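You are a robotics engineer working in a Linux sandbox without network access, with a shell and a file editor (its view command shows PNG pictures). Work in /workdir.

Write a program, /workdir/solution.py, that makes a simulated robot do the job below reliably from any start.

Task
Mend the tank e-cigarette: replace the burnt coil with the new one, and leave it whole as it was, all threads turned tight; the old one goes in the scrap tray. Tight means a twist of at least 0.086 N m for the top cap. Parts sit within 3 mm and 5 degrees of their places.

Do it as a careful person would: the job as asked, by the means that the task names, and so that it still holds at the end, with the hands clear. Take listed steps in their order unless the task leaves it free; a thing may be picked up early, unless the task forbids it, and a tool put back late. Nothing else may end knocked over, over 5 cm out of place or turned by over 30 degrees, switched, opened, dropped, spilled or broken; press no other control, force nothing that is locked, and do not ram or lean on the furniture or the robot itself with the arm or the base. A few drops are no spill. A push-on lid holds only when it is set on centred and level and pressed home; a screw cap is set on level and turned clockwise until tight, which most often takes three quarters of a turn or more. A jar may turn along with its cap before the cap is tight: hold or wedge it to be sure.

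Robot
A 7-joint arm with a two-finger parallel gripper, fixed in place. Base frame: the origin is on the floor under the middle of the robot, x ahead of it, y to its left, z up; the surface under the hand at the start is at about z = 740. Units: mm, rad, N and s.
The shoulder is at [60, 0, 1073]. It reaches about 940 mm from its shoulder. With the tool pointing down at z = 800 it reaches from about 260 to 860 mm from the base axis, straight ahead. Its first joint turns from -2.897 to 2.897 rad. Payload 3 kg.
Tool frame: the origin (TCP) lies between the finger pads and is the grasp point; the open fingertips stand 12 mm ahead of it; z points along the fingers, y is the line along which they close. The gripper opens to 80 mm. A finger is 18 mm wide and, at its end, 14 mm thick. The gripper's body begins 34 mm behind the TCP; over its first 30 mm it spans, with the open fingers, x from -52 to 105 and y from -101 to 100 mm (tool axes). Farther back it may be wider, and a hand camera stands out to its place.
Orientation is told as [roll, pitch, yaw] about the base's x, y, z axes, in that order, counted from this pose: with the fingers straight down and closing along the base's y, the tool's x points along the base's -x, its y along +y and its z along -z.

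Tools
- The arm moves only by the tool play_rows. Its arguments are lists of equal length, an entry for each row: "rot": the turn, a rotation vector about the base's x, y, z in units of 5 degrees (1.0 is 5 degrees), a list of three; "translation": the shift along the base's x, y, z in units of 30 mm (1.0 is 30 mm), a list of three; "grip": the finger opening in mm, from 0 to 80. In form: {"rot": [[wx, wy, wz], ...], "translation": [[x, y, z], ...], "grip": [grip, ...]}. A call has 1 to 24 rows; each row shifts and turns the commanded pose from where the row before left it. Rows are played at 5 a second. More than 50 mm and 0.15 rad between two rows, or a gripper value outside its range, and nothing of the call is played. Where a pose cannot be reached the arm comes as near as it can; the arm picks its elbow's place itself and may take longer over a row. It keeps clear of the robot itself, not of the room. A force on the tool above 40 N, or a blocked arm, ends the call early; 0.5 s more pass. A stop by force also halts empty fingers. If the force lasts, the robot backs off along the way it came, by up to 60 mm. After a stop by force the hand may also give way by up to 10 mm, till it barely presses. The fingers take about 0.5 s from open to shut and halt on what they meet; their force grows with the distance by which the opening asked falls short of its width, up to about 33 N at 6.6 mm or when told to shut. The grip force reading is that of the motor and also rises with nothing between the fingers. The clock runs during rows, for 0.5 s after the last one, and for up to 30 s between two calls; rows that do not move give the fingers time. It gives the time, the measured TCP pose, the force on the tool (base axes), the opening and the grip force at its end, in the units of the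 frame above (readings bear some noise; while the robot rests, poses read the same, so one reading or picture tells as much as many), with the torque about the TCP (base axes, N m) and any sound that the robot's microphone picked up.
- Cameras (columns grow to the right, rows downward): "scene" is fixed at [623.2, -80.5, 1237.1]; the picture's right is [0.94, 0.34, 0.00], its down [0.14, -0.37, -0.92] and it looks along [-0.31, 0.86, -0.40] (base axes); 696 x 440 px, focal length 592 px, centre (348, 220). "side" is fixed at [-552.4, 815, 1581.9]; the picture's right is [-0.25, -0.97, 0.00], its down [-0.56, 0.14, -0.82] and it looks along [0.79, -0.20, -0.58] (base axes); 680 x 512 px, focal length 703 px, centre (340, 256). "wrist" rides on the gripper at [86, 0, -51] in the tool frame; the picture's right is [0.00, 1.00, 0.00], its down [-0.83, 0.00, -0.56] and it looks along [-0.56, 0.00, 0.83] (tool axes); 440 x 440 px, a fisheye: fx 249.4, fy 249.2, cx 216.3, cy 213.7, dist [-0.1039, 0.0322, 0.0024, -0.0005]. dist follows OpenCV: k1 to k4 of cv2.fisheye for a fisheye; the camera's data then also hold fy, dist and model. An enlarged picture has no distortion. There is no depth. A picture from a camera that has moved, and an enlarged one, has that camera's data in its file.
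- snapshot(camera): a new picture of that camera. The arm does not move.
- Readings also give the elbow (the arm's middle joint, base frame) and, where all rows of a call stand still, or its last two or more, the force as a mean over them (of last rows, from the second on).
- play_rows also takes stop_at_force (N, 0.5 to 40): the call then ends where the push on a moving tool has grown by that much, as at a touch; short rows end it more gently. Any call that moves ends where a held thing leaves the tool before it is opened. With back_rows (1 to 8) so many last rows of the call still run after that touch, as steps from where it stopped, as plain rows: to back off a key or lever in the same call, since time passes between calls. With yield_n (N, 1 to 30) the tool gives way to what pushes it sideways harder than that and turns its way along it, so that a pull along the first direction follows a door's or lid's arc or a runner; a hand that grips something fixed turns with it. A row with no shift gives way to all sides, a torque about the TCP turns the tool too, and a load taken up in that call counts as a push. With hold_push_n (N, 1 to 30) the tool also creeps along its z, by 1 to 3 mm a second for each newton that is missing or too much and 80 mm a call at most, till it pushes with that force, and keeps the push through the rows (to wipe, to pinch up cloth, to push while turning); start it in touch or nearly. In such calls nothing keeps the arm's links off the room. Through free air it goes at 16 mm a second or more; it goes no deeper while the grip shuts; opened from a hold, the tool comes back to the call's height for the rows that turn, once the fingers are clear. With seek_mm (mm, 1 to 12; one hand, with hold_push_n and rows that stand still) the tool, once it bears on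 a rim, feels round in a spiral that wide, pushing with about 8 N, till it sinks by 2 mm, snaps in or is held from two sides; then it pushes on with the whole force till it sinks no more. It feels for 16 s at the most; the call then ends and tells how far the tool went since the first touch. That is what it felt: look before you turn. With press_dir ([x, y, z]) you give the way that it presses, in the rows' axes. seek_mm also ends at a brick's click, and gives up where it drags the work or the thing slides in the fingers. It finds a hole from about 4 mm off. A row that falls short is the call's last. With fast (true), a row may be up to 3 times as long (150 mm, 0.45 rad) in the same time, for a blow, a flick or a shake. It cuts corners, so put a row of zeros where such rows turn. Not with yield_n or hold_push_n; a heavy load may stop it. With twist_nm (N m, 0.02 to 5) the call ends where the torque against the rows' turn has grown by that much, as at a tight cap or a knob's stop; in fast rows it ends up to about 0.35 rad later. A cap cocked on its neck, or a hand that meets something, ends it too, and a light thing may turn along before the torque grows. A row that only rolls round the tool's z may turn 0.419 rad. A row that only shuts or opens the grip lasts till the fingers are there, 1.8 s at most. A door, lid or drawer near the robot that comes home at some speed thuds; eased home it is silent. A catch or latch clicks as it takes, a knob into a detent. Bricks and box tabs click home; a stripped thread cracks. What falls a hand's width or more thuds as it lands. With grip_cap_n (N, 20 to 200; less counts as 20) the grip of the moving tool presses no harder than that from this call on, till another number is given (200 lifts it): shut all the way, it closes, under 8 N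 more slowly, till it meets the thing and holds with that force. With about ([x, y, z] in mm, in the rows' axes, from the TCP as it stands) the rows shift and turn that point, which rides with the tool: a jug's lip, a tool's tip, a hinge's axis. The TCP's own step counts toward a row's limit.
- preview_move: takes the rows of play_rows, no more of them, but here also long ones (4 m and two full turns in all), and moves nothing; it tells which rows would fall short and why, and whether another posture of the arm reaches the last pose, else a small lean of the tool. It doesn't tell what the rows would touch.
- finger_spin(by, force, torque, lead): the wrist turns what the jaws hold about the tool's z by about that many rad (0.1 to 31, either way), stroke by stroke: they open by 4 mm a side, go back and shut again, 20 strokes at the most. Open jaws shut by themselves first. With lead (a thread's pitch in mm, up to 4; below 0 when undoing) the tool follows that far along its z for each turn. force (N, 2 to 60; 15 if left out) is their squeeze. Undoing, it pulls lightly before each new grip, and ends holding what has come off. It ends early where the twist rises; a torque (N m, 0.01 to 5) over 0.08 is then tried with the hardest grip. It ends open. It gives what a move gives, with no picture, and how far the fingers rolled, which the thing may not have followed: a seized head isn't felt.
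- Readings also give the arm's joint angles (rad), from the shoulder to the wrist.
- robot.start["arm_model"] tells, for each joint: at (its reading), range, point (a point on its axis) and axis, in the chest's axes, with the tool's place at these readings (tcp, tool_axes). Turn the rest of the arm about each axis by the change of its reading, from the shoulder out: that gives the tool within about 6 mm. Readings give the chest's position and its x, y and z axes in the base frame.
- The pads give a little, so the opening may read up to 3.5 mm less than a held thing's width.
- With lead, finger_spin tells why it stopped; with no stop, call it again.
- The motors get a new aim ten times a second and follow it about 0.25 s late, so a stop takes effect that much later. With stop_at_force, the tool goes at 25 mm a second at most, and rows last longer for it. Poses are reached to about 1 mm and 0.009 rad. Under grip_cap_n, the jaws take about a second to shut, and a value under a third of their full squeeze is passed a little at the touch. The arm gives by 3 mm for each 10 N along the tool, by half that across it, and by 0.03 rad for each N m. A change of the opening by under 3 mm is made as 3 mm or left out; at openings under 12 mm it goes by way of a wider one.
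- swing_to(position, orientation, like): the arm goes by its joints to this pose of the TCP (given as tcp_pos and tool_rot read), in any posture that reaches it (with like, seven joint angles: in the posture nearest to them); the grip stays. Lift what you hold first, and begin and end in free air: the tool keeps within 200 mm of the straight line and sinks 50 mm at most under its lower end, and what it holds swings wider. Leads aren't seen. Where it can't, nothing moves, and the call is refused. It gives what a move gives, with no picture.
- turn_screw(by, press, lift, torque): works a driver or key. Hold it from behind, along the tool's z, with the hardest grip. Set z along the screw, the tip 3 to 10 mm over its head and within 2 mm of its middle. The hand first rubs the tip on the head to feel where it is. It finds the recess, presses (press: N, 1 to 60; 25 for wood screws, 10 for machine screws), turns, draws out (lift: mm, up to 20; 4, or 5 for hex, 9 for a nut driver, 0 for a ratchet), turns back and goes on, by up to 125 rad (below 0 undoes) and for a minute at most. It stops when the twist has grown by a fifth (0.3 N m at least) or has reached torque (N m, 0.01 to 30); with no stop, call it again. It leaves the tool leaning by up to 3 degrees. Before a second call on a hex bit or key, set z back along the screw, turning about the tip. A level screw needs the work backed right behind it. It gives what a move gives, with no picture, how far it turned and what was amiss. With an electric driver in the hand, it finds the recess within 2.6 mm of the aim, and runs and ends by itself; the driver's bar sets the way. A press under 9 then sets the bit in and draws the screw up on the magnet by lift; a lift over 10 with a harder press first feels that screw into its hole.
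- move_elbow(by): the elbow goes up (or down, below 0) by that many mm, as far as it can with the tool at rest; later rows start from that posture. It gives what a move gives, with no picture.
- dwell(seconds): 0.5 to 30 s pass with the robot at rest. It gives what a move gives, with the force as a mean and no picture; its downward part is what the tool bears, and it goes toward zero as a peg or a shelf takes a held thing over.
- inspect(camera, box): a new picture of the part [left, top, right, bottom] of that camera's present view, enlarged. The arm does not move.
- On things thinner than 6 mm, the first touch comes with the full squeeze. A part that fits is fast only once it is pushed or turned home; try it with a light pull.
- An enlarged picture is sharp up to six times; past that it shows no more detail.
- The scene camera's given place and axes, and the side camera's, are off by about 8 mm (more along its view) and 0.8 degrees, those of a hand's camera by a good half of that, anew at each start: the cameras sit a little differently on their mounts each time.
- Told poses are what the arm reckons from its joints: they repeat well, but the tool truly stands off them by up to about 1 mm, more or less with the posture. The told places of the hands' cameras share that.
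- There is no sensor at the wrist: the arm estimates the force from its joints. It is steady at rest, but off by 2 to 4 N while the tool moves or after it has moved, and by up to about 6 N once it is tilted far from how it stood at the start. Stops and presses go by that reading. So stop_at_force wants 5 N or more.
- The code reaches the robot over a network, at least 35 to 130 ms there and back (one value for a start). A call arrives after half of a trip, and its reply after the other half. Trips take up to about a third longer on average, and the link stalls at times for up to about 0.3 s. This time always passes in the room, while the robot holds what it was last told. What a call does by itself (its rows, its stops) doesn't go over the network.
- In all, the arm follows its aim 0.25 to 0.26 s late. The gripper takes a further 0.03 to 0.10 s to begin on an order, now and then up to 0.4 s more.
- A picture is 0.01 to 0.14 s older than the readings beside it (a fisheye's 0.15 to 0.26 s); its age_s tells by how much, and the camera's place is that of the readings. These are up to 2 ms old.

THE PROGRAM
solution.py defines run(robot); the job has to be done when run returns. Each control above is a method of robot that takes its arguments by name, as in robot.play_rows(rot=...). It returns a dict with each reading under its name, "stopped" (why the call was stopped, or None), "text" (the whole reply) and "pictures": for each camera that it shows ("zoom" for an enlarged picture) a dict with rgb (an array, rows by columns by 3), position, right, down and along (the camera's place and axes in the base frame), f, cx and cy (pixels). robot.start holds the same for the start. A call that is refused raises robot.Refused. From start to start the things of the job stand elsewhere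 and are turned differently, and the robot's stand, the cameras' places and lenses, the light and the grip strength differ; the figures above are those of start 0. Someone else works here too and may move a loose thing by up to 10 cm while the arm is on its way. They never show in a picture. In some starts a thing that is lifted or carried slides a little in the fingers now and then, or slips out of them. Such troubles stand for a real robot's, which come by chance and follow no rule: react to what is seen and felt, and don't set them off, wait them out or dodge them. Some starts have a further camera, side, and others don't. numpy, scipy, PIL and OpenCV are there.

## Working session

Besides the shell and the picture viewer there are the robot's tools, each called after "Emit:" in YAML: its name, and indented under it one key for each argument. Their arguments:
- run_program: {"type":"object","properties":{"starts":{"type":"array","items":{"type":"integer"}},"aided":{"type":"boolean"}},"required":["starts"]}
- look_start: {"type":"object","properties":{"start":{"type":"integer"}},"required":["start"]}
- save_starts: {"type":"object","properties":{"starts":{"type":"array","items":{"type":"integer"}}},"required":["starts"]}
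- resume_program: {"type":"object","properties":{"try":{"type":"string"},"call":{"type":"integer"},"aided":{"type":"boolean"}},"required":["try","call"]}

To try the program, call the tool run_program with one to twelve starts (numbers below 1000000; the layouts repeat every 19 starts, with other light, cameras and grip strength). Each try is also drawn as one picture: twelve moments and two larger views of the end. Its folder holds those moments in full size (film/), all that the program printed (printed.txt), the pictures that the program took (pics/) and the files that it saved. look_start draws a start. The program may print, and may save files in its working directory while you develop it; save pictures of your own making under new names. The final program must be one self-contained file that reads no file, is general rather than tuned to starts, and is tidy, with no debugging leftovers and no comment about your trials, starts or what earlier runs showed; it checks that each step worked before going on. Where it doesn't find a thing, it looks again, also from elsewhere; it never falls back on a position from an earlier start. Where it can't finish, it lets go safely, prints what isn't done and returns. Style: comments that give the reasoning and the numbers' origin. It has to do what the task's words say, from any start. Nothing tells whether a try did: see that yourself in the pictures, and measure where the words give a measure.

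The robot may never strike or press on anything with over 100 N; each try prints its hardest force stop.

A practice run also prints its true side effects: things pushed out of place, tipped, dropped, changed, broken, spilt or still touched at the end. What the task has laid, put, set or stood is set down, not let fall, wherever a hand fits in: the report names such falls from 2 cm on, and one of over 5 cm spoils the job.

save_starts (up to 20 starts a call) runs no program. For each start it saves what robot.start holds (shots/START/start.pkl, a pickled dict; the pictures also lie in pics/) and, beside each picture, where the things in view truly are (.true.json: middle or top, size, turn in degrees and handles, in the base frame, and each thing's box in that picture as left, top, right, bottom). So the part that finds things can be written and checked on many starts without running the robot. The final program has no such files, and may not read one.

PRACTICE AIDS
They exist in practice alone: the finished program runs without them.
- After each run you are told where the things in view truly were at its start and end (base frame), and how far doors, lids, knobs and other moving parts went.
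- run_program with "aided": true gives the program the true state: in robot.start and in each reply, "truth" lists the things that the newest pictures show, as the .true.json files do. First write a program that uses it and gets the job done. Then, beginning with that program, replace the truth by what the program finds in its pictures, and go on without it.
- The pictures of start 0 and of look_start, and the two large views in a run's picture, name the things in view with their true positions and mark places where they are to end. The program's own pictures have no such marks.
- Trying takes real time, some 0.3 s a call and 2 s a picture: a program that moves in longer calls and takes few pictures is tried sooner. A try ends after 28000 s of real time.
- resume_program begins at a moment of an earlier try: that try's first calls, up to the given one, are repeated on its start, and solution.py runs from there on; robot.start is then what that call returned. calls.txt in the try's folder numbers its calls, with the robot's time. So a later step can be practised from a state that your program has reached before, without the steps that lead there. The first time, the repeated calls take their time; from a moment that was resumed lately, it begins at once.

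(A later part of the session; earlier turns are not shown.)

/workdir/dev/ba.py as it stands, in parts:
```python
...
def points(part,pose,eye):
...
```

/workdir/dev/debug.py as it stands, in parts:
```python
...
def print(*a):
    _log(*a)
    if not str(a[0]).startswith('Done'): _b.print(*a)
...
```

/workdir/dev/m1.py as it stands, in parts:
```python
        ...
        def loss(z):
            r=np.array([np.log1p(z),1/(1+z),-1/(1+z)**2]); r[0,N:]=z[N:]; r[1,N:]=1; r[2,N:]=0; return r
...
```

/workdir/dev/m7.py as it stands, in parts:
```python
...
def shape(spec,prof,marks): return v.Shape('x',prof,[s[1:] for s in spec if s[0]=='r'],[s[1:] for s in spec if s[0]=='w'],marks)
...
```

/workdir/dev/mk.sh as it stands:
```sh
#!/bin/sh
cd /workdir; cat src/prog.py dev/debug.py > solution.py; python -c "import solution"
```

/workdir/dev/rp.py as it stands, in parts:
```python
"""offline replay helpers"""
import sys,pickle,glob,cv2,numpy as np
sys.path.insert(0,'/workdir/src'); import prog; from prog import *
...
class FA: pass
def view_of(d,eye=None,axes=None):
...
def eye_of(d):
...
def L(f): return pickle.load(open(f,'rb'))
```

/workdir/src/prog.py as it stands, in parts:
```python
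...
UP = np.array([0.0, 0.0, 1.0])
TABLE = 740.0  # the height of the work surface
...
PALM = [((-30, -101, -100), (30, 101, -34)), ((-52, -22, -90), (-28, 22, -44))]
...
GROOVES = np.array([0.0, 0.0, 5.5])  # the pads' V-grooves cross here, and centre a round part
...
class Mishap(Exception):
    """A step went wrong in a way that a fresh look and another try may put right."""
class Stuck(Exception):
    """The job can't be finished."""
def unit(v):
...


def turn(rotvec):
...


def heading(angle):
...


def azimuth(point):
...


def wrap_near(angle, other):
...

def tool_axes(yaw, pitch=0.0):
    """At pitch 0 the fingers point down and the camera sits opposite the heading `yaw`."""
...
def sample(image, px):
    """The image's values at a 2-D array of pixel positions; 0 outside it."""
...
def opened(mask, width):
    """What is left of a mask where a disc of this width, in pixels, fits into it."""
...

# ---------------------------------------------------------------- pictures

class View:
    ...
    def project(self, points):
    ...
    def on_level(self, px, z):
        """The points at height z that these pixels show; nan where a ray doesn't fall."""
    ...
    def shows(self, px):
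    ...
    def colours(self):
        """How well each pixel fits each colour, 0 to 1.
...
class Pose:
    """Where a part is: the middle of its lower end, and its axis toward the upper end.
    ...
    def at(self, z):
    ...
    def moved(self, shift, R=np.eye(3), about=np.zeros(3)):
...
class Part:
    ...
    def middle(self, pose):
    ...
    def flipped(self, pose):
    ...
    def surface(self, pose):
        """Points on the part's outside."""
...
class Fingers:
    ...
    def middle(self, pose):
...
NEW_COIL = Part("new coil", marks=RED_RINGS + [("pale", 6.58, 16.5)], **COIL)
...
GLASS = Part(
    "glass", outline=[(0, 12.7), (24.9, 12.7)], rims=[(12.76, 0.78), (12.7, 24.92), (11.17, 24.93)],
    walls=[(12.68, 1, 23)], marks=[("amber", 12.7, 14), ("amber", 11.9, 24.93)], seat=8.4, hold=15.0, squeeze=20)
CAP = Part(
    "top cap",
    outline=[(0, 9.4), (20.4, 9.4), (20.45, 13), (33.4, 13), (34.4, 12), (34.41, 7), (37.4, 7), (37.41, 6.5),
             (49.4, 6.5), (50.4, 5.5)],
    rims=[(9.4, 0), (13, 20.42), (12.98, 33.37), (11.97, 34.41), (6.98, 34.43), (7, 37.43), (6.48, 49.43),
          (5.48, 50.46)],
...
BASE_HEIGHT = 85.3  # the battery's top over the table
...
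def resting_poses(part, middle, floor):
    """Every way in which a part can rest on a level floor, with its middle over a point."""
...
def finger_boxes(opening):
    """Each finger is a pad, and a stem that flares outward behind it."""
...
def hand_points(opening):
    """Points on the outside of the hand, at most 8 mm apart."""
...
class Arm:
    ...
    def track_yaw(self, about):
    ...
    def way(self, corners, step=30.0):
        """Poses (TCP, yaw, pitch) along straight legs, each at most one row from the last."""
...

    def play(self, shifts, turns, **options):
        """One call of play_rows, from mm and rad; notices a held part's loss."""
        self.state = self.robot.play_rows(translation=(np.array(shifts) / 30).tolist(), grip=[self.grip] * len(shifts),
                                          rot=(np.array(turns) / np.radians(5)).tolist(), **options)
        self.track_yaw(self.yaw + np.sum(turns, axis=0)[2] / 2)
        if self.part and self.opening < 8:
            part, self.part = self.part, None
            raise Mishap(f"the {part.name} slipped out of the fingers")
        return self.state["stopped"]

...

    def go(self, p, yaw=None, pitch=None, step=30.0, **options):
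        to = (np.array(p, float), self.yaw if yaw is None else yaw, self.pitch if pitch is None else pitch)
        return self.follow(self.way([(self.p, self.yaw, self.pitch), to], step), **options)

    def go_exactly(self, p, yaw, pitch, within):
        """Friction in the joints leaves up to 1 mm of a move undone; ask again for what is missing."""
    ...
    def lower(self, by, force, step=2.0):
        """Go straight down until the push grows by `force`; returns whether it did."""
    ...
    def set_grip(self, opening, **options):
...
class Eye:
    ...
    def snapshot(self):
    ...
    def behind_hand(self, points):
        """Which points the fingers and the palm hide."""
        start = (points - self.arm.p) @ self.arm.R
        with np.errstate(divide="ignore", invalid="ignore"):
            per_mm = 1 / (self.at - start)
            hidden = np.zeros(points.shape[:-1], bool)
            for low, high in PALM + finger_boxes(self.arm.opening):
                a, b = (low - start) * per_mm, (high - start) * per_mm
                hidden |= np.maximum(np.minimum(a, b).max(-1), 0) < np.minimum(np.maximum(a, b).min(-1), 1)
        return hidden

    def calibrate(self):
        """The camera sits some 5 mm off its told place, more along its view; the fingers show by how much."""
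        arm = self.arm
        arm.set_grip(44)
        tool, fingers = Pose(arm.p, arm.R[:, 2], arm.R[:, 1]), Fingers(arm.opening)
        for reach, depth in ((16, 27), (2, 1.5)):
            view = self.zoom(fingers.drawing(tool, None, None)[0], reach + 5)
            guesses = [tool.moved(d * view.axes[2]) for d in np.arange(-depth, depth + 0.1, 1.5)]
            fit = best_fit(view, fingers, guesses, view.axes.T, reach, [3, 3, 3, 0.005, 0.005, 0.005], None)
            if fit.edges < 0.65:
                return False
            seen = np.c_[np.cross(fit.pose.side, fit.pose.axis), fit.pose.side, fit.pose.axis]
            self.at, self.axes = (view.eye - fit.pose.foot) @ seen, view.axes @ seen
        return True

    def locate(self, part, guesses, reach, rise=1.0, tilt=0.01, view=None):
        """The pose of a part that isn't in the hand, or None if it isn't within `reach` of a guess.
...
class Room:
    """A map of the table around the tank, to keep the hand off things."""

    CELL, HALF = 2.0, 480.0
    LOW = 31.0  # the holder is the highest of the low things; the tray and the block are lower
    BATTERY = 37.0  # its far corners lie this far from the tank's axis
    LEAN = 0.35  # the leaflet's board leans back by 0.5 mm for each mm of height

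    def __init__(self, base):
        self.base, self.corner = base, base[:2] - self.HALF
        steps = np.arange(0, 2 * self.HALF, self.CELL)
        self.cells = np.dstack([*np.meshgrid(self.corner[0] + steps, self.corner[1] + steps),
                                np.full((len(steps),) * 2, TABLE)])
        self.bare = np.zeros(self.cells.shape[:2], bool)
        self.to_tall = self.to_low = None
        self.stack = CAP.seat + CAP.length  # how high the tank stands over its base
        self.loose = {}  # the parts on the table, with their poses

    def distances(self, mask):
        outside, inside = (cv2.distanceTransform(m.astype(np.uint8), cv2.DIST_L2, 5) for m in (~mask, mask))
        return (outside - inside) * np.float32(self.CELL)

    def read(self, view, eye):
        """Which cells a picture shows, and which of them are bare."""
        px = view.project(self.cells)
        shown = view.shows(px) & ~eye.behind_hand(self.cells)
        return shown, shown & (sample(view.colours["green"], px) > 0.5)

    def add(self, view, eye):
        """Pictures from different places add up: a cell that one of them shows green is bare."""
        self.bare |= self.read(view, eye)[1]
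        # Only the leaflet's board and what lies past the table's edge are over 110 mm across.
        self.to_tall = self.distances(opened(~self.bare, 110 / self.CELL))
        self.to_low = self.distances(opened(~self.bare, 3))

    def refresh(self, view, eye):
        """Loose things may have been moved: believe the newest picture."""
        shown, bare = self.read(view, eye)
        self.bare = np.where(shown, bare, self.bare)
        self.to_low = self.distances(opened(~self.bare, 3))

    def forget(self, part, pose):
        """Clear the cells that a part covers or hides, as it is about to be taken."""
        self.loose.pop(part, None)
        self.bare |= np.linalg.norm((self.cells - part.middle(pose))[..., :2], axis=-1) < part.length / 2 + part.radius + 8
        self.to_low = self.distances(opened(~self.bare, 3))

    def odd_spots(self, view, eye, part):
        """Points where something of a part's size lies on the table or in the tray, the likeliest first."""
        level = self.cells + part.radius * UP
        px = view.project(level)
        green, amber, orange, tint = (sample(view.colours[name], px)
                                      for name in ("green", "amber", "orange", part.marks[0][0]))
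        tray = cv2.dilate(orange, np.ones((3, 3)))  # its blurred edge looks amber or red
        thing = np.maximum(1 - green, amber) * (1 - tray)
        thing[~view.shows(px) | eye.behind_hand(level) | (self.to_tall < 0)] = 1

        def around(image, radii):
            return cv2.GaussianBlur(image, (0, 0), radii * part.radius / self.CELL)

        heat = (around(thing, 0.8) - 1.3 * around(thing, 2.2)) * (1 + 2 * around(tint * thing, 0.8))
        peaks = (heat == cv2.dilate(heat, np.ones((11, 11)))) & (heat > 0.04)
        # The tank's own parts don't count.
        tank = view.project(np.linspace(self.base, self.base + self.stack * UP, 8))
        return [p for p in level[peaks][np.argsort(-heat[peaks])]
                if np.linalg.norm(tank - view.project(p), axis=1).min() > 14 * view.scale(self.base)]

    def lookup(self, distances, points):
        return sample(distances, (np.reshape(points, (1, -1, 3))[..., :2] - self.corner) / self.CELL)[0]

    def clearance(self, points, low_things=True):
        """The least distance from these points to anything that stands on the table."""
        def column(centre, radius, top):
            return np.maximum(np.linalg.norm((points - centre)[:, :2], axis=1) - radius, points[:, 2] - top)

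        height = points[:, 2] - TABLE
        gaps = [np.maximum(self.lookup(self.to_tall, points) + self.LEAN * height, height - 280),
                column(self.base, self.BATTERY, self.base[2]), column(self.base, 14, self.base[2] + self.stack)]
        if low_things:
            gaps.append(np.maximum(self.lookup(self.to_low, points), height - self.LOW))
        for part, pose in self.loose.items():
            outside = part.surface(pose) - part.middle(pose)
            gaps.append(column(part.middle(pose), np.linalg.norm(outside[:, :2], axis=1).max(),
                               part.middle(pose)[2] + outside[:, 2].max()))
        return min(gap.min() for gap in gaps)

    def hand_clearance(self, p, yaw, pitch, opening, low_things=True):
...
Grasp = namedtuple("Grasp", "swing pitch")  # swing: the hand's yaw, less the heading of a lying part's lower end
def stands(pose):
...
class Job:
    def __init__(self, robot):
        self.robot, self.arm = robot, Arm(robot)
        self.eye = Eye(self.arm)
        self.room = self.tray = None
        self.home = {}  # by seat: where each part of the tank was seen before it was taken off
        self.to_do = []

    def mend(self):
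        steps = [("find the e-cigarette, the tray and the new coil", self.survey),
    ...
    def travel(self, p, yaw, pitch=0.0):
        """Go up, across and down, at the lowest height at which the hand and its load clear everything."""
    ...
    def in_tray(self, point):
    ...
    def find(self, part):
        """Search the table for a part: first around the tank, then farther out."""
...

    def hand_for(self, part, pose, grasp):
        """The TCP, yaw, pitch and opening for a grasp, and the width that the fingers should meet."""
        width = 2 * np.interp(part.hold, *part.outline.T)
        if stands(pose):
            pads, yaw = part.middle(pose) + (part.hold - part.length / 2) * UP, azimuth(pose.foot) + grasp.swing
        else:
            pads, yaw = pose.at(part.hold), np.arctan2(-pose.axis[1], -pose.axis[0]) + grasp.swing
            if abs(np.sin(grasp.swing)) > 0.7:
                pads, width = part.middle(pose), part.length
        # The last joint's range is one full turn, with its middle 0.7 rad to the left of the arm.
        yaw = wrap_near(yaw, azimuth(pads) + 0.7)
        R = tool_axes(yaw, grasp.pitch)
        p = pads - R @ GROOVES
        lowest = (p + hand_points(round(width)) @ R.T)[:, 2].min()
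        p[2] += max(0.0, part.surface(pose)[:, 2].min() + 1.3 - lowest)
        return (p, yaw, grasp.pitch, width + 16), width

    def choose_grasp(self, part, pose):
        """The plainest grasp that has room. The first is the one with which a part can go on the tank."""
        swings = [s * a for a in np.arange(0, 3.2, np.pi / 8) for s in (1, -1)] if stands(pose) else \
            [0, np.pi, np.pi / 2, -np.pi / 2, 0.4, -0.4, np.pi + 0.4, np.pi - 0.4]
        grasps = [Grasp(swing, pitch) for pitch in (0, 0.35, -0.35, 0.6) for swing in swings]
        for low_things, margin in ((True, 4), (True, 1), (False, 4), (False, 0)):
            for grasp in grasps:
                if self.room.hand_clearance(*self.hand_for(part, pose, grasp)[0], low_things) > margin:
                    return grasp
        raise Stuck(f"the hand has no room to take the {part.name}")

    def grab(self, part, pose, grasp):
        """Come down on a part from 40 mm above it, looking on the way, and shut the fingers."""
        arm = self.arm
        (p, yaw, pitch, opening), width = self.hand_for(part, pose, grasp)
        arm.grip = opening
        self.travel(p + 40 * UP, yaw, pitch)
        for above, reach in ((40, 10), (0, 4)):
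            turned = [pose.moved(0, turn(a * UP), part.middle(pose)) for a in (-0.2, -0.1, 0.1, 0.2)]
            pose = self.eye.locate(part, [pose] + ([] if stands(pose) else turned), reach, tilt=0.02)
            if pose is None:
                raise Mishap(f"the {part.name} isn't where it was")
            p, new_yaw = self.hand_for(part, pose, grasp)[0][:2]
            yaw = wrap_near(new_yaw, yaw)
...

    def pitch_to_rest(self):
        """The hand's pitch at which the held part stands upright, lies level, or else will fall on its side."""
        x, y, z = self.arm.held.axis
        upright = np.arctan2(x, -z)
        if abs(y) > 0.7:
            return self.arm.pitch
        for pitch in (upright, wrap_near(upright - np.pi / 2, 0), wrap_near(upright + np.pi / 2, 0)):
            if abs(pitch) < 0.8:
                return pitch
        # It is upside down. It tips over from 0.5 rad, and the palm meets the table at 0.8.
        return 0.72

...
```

View /tmp/m.png

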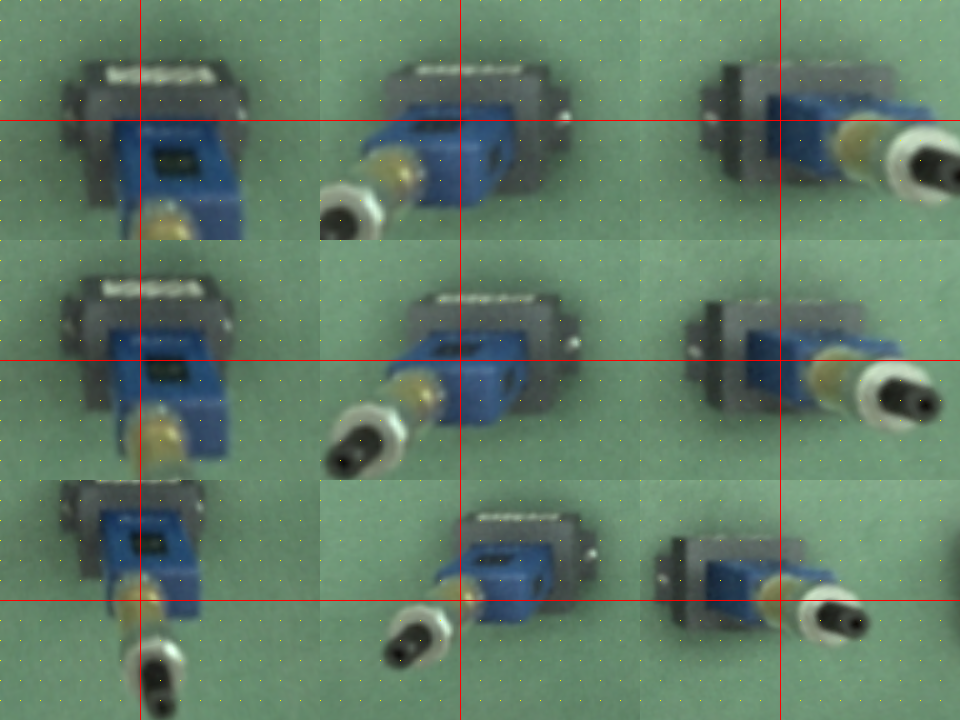

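```bash
cd /workdir; python - <<'E'
s=open('src/prog.py').read()

s=s.replace('''# ---------------------------------------------------------------- pictures
''','''def behind_boxes(points, eye, boxes):
    """Which points the boxes hide from the eye; all in the boxes' axes."""
    hidden = np.zeros(points.shape[:-1], bool)
    with np.errstate(divide="ignore", invalid="ignore"):
        for low, high in boxes:
            a, b = (low - points) / (eye - points), (high - points) / (eye - points)
            hidden |= np.maximum(np.minimum(a, b).max(-1), 0) < np.minimum(np.maximum(a, b).min(-1), 1)
    return hidden


# ---------------------------------------------------------------- pictures
''')
old=s[s.index('        start = (points - self.arm.p) @ self.arm.R\n'):s.index("    def calibrate(self):")]
s=s.replace(old,'''        return behind_boxes((points - self.arm.p) @ self.arm.R, self.at, PALM + finger_boxes(self.arm.opening))

''')

old=s[s.index('    CELL, HALF = 2.0'):s.index("    def odd_spots(self")]
new='''    CELL, HALF = 2.0, 480.0
    LOW = 31.0  # the holder is the highest of the low things; the tray and the block are lower
    LEAN = 0.35  # the leaflet's board leans back by 0.5 mm for each mm of height
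    # From the foot of the tank's base, with x along the battery. The holder's box has 4 mm to spare.
    BATTERY = ((-15, -14, -BASE_HEIGHT), (33, 14, 0))
    HOLDER = ((-32, -31, -BASE_HEIGHT), (48, 31, LOW - BASE_HEIGHT))
    HEADINGS = [turn(a * UP) for a in np.radians(np.arange(0, 360, 5))]

    def __init__(self, base):
        self.base, self.corner = base, base[:2] - self.HALF
        steps = np.arange(0, 2 * self.HALF, self.CELL)
        self.cells = np.dstack([*np.meshgrid(self.corner[0] + steps, self.corner[1] + steps),
                                np.full((len(steps),) * 2, TABLE)])
        self.bare = np.zeros(self.cells.shape[:2], bool)
        self.to_tall = self.to_low = None
        self.votes = np.zeros(len(self.HEADINGS))  # for the way that the battery faces
        self.stack = CAP.seat + CAP.length  # how high the tank stands over its base
        self.loose = {}  # the parts on the table, with their poses

    @property
    def facing(self):
        return self.HEADINGS[self.votes.argmax()]

    def distances(self, mask):
        outside, inside = (cv2.distanceTransform(m.astype(np.uint8), cv2.DIST_L2, 5) for m in (~mask, mask))
        return (outside - inside) * np.float32(self.CELL)

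    def hidden(self, points, view, R, boxes):
        return behind_boxes((points - self.base) @ R, (view.eye - self.base) @ R, boxes)

    def read(self, view, eye, colour):
        """Which cells a picture shows, and which of them in this colour."""
        px = view.project(self.cells)
        shown = view.shows(px) & ~eye.behind_hand(self.cells)
        return shown, shown & (sample(view.colours[colour], px) > 0.5)

    def add(self, view, eye):
        """Pictures from different places add up: a cell that one of them shows green is bare."""
        self.bare |= self.read(view, eye, "green")[1]
        # Only the leaflet's board and what lies past the table's edge are over 110 mm across.
        self.to_tall = self.distances(opened(~self.bare, 110 / self.CELL))
        self.to_low = self.distances(opened(~self.bare, 3))
        blue = self.cells[self.read(view, eye, "blue")[1] & (self.to_tall > 0)]
        self.votes += [self.hidden(blue, view, R, [self.BATTERY]).sum() for R in self.HEADINGS]

    def refresh(self, view, eye):
        """Loose things may have been moved: believe the newest picture, except behind the e-cigarette."""
        shown, bare = self.read(view, eye, "green")
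        tank = ((-17, -17, 0), (17, 17, self.stack + 4))
        shown &= ~self.hidden(self.cells, view, self.facing, [self.HOLDER, tank, np.add(self.BATTERY, [[-4], [4]])])
        self.bare = np.where(shown, bare, self.bare)
        self.to_low = self.distances(opened(~self.bare, 3))

    def forget(self, part, pose, view):
        """Clear the cells that a part covers or hides, and 6 mm for the blur, as it is about to be taken."""
        self.loose.pop(part, None)
        outline = (view.on_level(view.project(part.surface(pose)), TABLE)[:, :2] - self.corner) / self.CELL
        cover = cv2.fillConvexPoly(np.zeros(self.bare.shape, np.uint8), cv2.convexHull(outline.astype(np.int32)), 1)
        self.bare |= self.distances(cover > 0) < 6
        self.to_low = self.distances(opened(~self.bare, 3))

'''
s=s.replace(old,new)
s=s.replace('''        gaps = [np.maximum(self.lookup(self.to_tall, points) + self.LEAN * height, height - 280),
                column(self.base, self.BATTERY, self.base[2]), column(self.base, 14, self.base[2] + self.stack)]
''','''        local = (points - self.base) @ self.facing
        gaps = [np.maximum(self.lookup(self.to_tall, points) + self.LEAN * height, height - 280),
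                np.linalg.norm(local - np.clip(local, *self.BATTERY), axis=1),
                column(self.base, 13, self.base[2] + self.stack)]
''')

# arm: rows and reach
old=s[s.index("    def play(self, shifts"):s.index("    def go(self, p")]
new='''    def rows(self, poses):
        """The shifts and turns that lead through these poses."""
        path = [(self.p, self.R)] + [(p, tool_axes(yaw, pitch)) for p, yaw, pitch in poses]
        return ([q - p for (p, _), (q, _) in zip(path, path[1:])],
                [Rotation.from_matrix(Q @ R.T).as_rotvec() for (_, R), (_, Q) in zip(path, path[1:])])

    def in_units(self, shifts, turns):
        return dict(translation=(np.array(shifts) / 30).tolist(), rot=(np.array(turns) / np.radians(5)).tolist(),
                    grip=[self.grip] * len(shifts))

    def reaches(self, p, yaw, pitch):
        """Whether the arm can get to a pose, and to 60 mm above it."""
        here, above = (self.p, self.yaw, self.pitch), (p + 60 * UP, yaw, pitch)
        poses = [[a + t * (b - a) for a, b in zip(here, above)] for t in np.linspace(0, 1, 9)[1:]]
        rows = self.rows(poses + [(p, yaw, pitch)])
        return "would fall short" not in self.robot.preview_move(**self.in_units(*rows))

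    def play(self, shifts, turns, **options):
        """One call of play_rows, from mm and rad; notices a held part's loss."""
        self.state = self.robot.play_rows(**self.in_units(shifts, turns), **options)
        self.track_yaw(self.yaw + np.sum(turns, axis=0)[2] / 2)
        if self.part and self.opening < 8:
            part, self.part = self.part, None
            raise Mishap(f"the {part.name} slipped out of the fingers")
        return self.state["stopped"]

    def follow(self, poses, **options):
        """Go through these poses. Returns why the arm stopped early, or None."""
        # The arm lags by 0.25 s and a picture by as much again, so one still row ends the move.
        shifts, turns = self.rows(poses + poses[-1:])
        for k in range(0, len(shifts), 24):
            if self.play(shifts[k:k + 24], turns[k:k + 24], **options):
                return self.state["stopped"]
        return None

'''
s=s.replace(old,new)

old=s[s.index("    def hand_for(self"):s.index("    def pitch_to_rest(self")]
new='''    def hand_for(self, part, pose, grasp):
        """The TCP, yaw, pitch and opening for a grasp."""
        if stands(pose):
            pads, yaw = part.middle(pose) + (part.hold - part.length / 2) * UP, azimuth(pose.foot) + grasp.swing
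        else:
            pads = pose.at(part.hold) if abs(np.sin(grasp.swing)) < 0.4 else part.middle(pose)
            yaw = np.arctan2(-pose.axis[1], -pose.axis[0]) + grasp.swing
        # The last joint's range is one full turn, with its middle 0.7 rad to the left of the arm.
        yaw = wrap_near(yaw, azimuth(pads) + 0.7)
        R = tool_axes(yaw, grasp.pitch)
        p, outside = pads - R @ GROOVES, part.surface(pose)
        # The fingertips stay 1.8 mm over the table: the hand's height is good to 1 mm, and the table is hard.
        p[2] += max(0.0, outside[:, 2].min() + 1.8 - (p + hand_points(0) @ R.T)[:, 2].min())
        return p, yaw, grasp.pitch, np.ptp(outside @ R[:, 1]) + 14

    def choose_grasp(self, part, pose):
        """The plainest grasp that has room and is in reach. A part can go on the tank in the first one."""
        def oddness(grasp):
            askew = 0 if stands(pose) else abs(np.sin(2 * grasp.swing))
            return 0.1 * abs(grasp.swing) + 2 * abs(grasp.pitch) + 2 * askew

        grasps = sorted((Grasp(k * np.pi / 12, pitch) for k in range(-11, 13) for pitch in (0, 0.25, -0.25, 0.5, -0.5)),
                        key=oddness)
        hands = {grasp: self.hand_for(part, pose, grasp) for grasp in grasps if (part, grasp) not in self.blocked}
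        # The map errs on the safe side, so in the end it is worth feeling the way down.
        for low_things, margin in ((True, 6), (True, 2), (False, 3)):
            for grasp, hand in hands.items():
                if self.room.hand_clearance(*hand, low_things) > margin and self.arm.reaches(*hand[:3]):
                    return grasp
        raise Stuck(f"the hand has no room to take the {part.name}")

    def grab(self, part, pose, grasp):
        """Come down on a part from 40 mm above it, looking on the way, and shut the fingers."""
        arm = self.arm
        p, yaw, pitch, arm.grip = self.hand_for(part, pose, grasp)
        self.travel(p + 40 * UP, yaw, pitch)
        for above, reach in ((40, 10), (0, 4)):
            turned = [pose.moved(0, turn(a * UP), part.middle(pose)) for a in (-0.2, -0.1, 0.1, 0.2)]
            pose = self.eye.locate(part, [pose] + ([] if stands(pose) else turned), reach, tilt=0.02)
            if pose is None:
                raise Mishap(f"the {part.name} isn't where it was")
            p, new_yaw, _, opening = self.hand_for(part, pose, grasp)
            yaw = wrap_near(new_yaw, yaw)
            if above:
                arm.go(np.r_[p[:2], arm.p[2]], yaw, pitch)
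                if arm.lower(arm.p[2] - p[2] - 1, 9, step=5):
                    self.blocked.add((part, grasp))
                    raise Mishap(f"the hand met something on its way down to the {part.name}")
        arm.go_exactly(p, yaw, pitch, 0.9)
        arm.set_grip(0, grip_cap_n=part.squeeze)
        # Shutting centres the part between the pads, and may square it to them either way.
        held = pose.moved(-arm.R.T @ arm.p, arm.R.T)
        for keep in np.array([[1, 0, 1], [0, 1, 0], [1, 1, 1]]):
            axis = unit(held.axis * keep)
            squared = Pose(part.middle(held) * [1, 0, 1] - axis * part.length / 2, axis)
            if axis @ held.axis > 0.4 and -4 < arm.opening - np.ptp(part.surface(squared)[:, 1]) < 1.5:
                arm.part, arm.held = part, squared
                return
        raise Mishap(f"the fingers missed the {part.name}")

    def pick_up(self, part):
        """Take a part from the table, as it lies. Returns whether it can go on the tank in this grasp."""
        pose = self.room.loose.pop(part, None) or self.find(part)
        # Look first from close by, from the side that faces the arm.
        self.arm.grip = 60
        self.travel(np.r_[part.middle(pose)[:2], TABLE + 150], azimuth(pose.foot))
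        floor = self.tray[2] if self.in_tray(pose.foot) else TABLE
        pose = self.eye.locate(part, resting_poses(part, part.middle(pose), floor), 12, tilt=0.03)
        if pose is None:
            raise Mishap(f"the {part.name} isn't where it was")
        view = self.eye.snapshot()
        self.room.refresh(view, self.eye)
        self.room.forget(part, pose, view)
        if part is GLASS and not stands(pose) and self.choose_grasp(part, pose) != (0, 0):
            pose = part.flipped(pose)  # its ends are alike
        grasp = self.choose_grasp(part, pose)
        self.grab(part, pose, grasp)
        self.blocked.clear()
        self.arm.go(self.arm.p + 12 * UP)
        return grasp.pitch == 0 and (pose.axis[2] > 0.8 if stands(pose) else grasp.swing == 0)

'''
s=s.replace(old,new)
s=s.replace('''        self.to_do = []

''','''        self.blocked = set()  # grasps on the way to which the hand met something
        self.to_do = []

''',1)
open('src/prog.py','w').write(s)
E
cat > dev/t5.py <<'E'
from rp import *
import collections,time
rng=np.random.default_rng(0)
def reach(p,yaw,pitch):
    R=tool_axes(yaw,pitch); w=p-R[:,2]*225; rad=unit((w-[60,0,1073])*[1,1,0]); side=unit(rad-R[:,2]*(rad@R[:,2]))
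    return np.linalg.norm(w-88*side-[60,0,1073])<713
tot=collections.Counter()
for f in sorted(glob.glob('/workdir/runs/024*/over.pkl')):
    ds=L(f); room=Room(ds[0]['base']); vs=[view_of(d) for d in ds]
    for d,v in zip(ds,vs): room.add(v,eye_of(d))
    room.stack=16; T=ds[-1]['truth']; t=T['new coil']
    face=np.degrees(np.arctan2(room.facing[1,0],room.facing[0,0]))
    j=Job.__new__(Job); j.room=room; j.blocked=set(); j.arm=FA(); j.arm.reaches=reach
    def mk(c,yaw):
        ax=unit(heading(yaw)-.055*UP); return Pose(np.r_[c[:2],747]-ax*10.4,ax)
    pose=mk(np.array(t['centre']),np.radians(t['yaw']))
    room.bare|=np.linalg.norm((room.cells-NEW_COIL.middle(pose))[...,:2],axis=-1)<22; room.to_low=room.distances(opened(~room.bare,3))
    def best(pose):
        try: g=j.choose_grasp(NEW_COIL,pose); return g,room.hand_clearance(*j.hand_for(NEW_COIL,pose,g))
        except Stuck: return None,0
    t0=time.time(); g,c=best(pose)
    print(f.split('/')[-2],'facing %.0f (true %.0f)'%(face,T['top cap']['yaw']+180),g and (round(np.degrees(g.swing)),g.pitch),round(c,1),'%.1fs'%(time.time()-t0))
    for k in range(int(sys.argv[1])):
        c=np.array(t['centre'])+rng.uniform(30,100)*heading(rng.uniform(0,6.3))
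        if room.lookup(room.to_low,c)[0]<18: continue
        g,cl=best(mk(c,rng.uniform(0,6.3)))
        tot['none' if g is None else ('square' if abs(np.sin(2*g.swing))<.01 else 'diag',g.pitch!=0,cl>2)]+=1
        if g is None: print('   none',(c-room.base)@room.facing,room.lookup(room.to_tall,c))
print(tot)
E
time python dev/t5.py 12
```

```text
024_start1 facing 130 (true 135) (0, 0) 2.4 0.1s
   none [-55.27 -79.8  -78.3 ] [29.08]
024_start10 facing 90 (true 90) (0, 0) 48.7 0.0s
024_start11 facing 140 (true 135) (90, 0) 16.7 0.0s
024_start12 facing 120 (true 135) (0, 0) 16.7 0.0s
024_start13 facing 130 (true 135) (-90, 0) 8.3 0.0s
024_start14 facing 130 (true 135) (-90, 0.25) 14.4 0.0s
024_start15 facing 130 (true 135) (90, -0.25) 11.9 0.0s
024_start5 facing 85 (true 90) (0, 0) 16.7 0.0s
024_start6 facing 135 (true 135) (0, 0) 16.7 0.0s
024_start8 facing 85 (true 90) (0, 0) 16.7 0.0s
024_start9 facing 140 (true 135) (180, -0.25) 6.8 0.0s
Counter({('square', False, np.True_): 77, ('square', True, np.True_): 13, ('diag', False, np.True_): 8, ('diag', True, np.True_): 7, ('square', True, np.False_): 2, 'none': 1})
real	0m19.081s
user	0m18.478s
sys	0m0.631s
```

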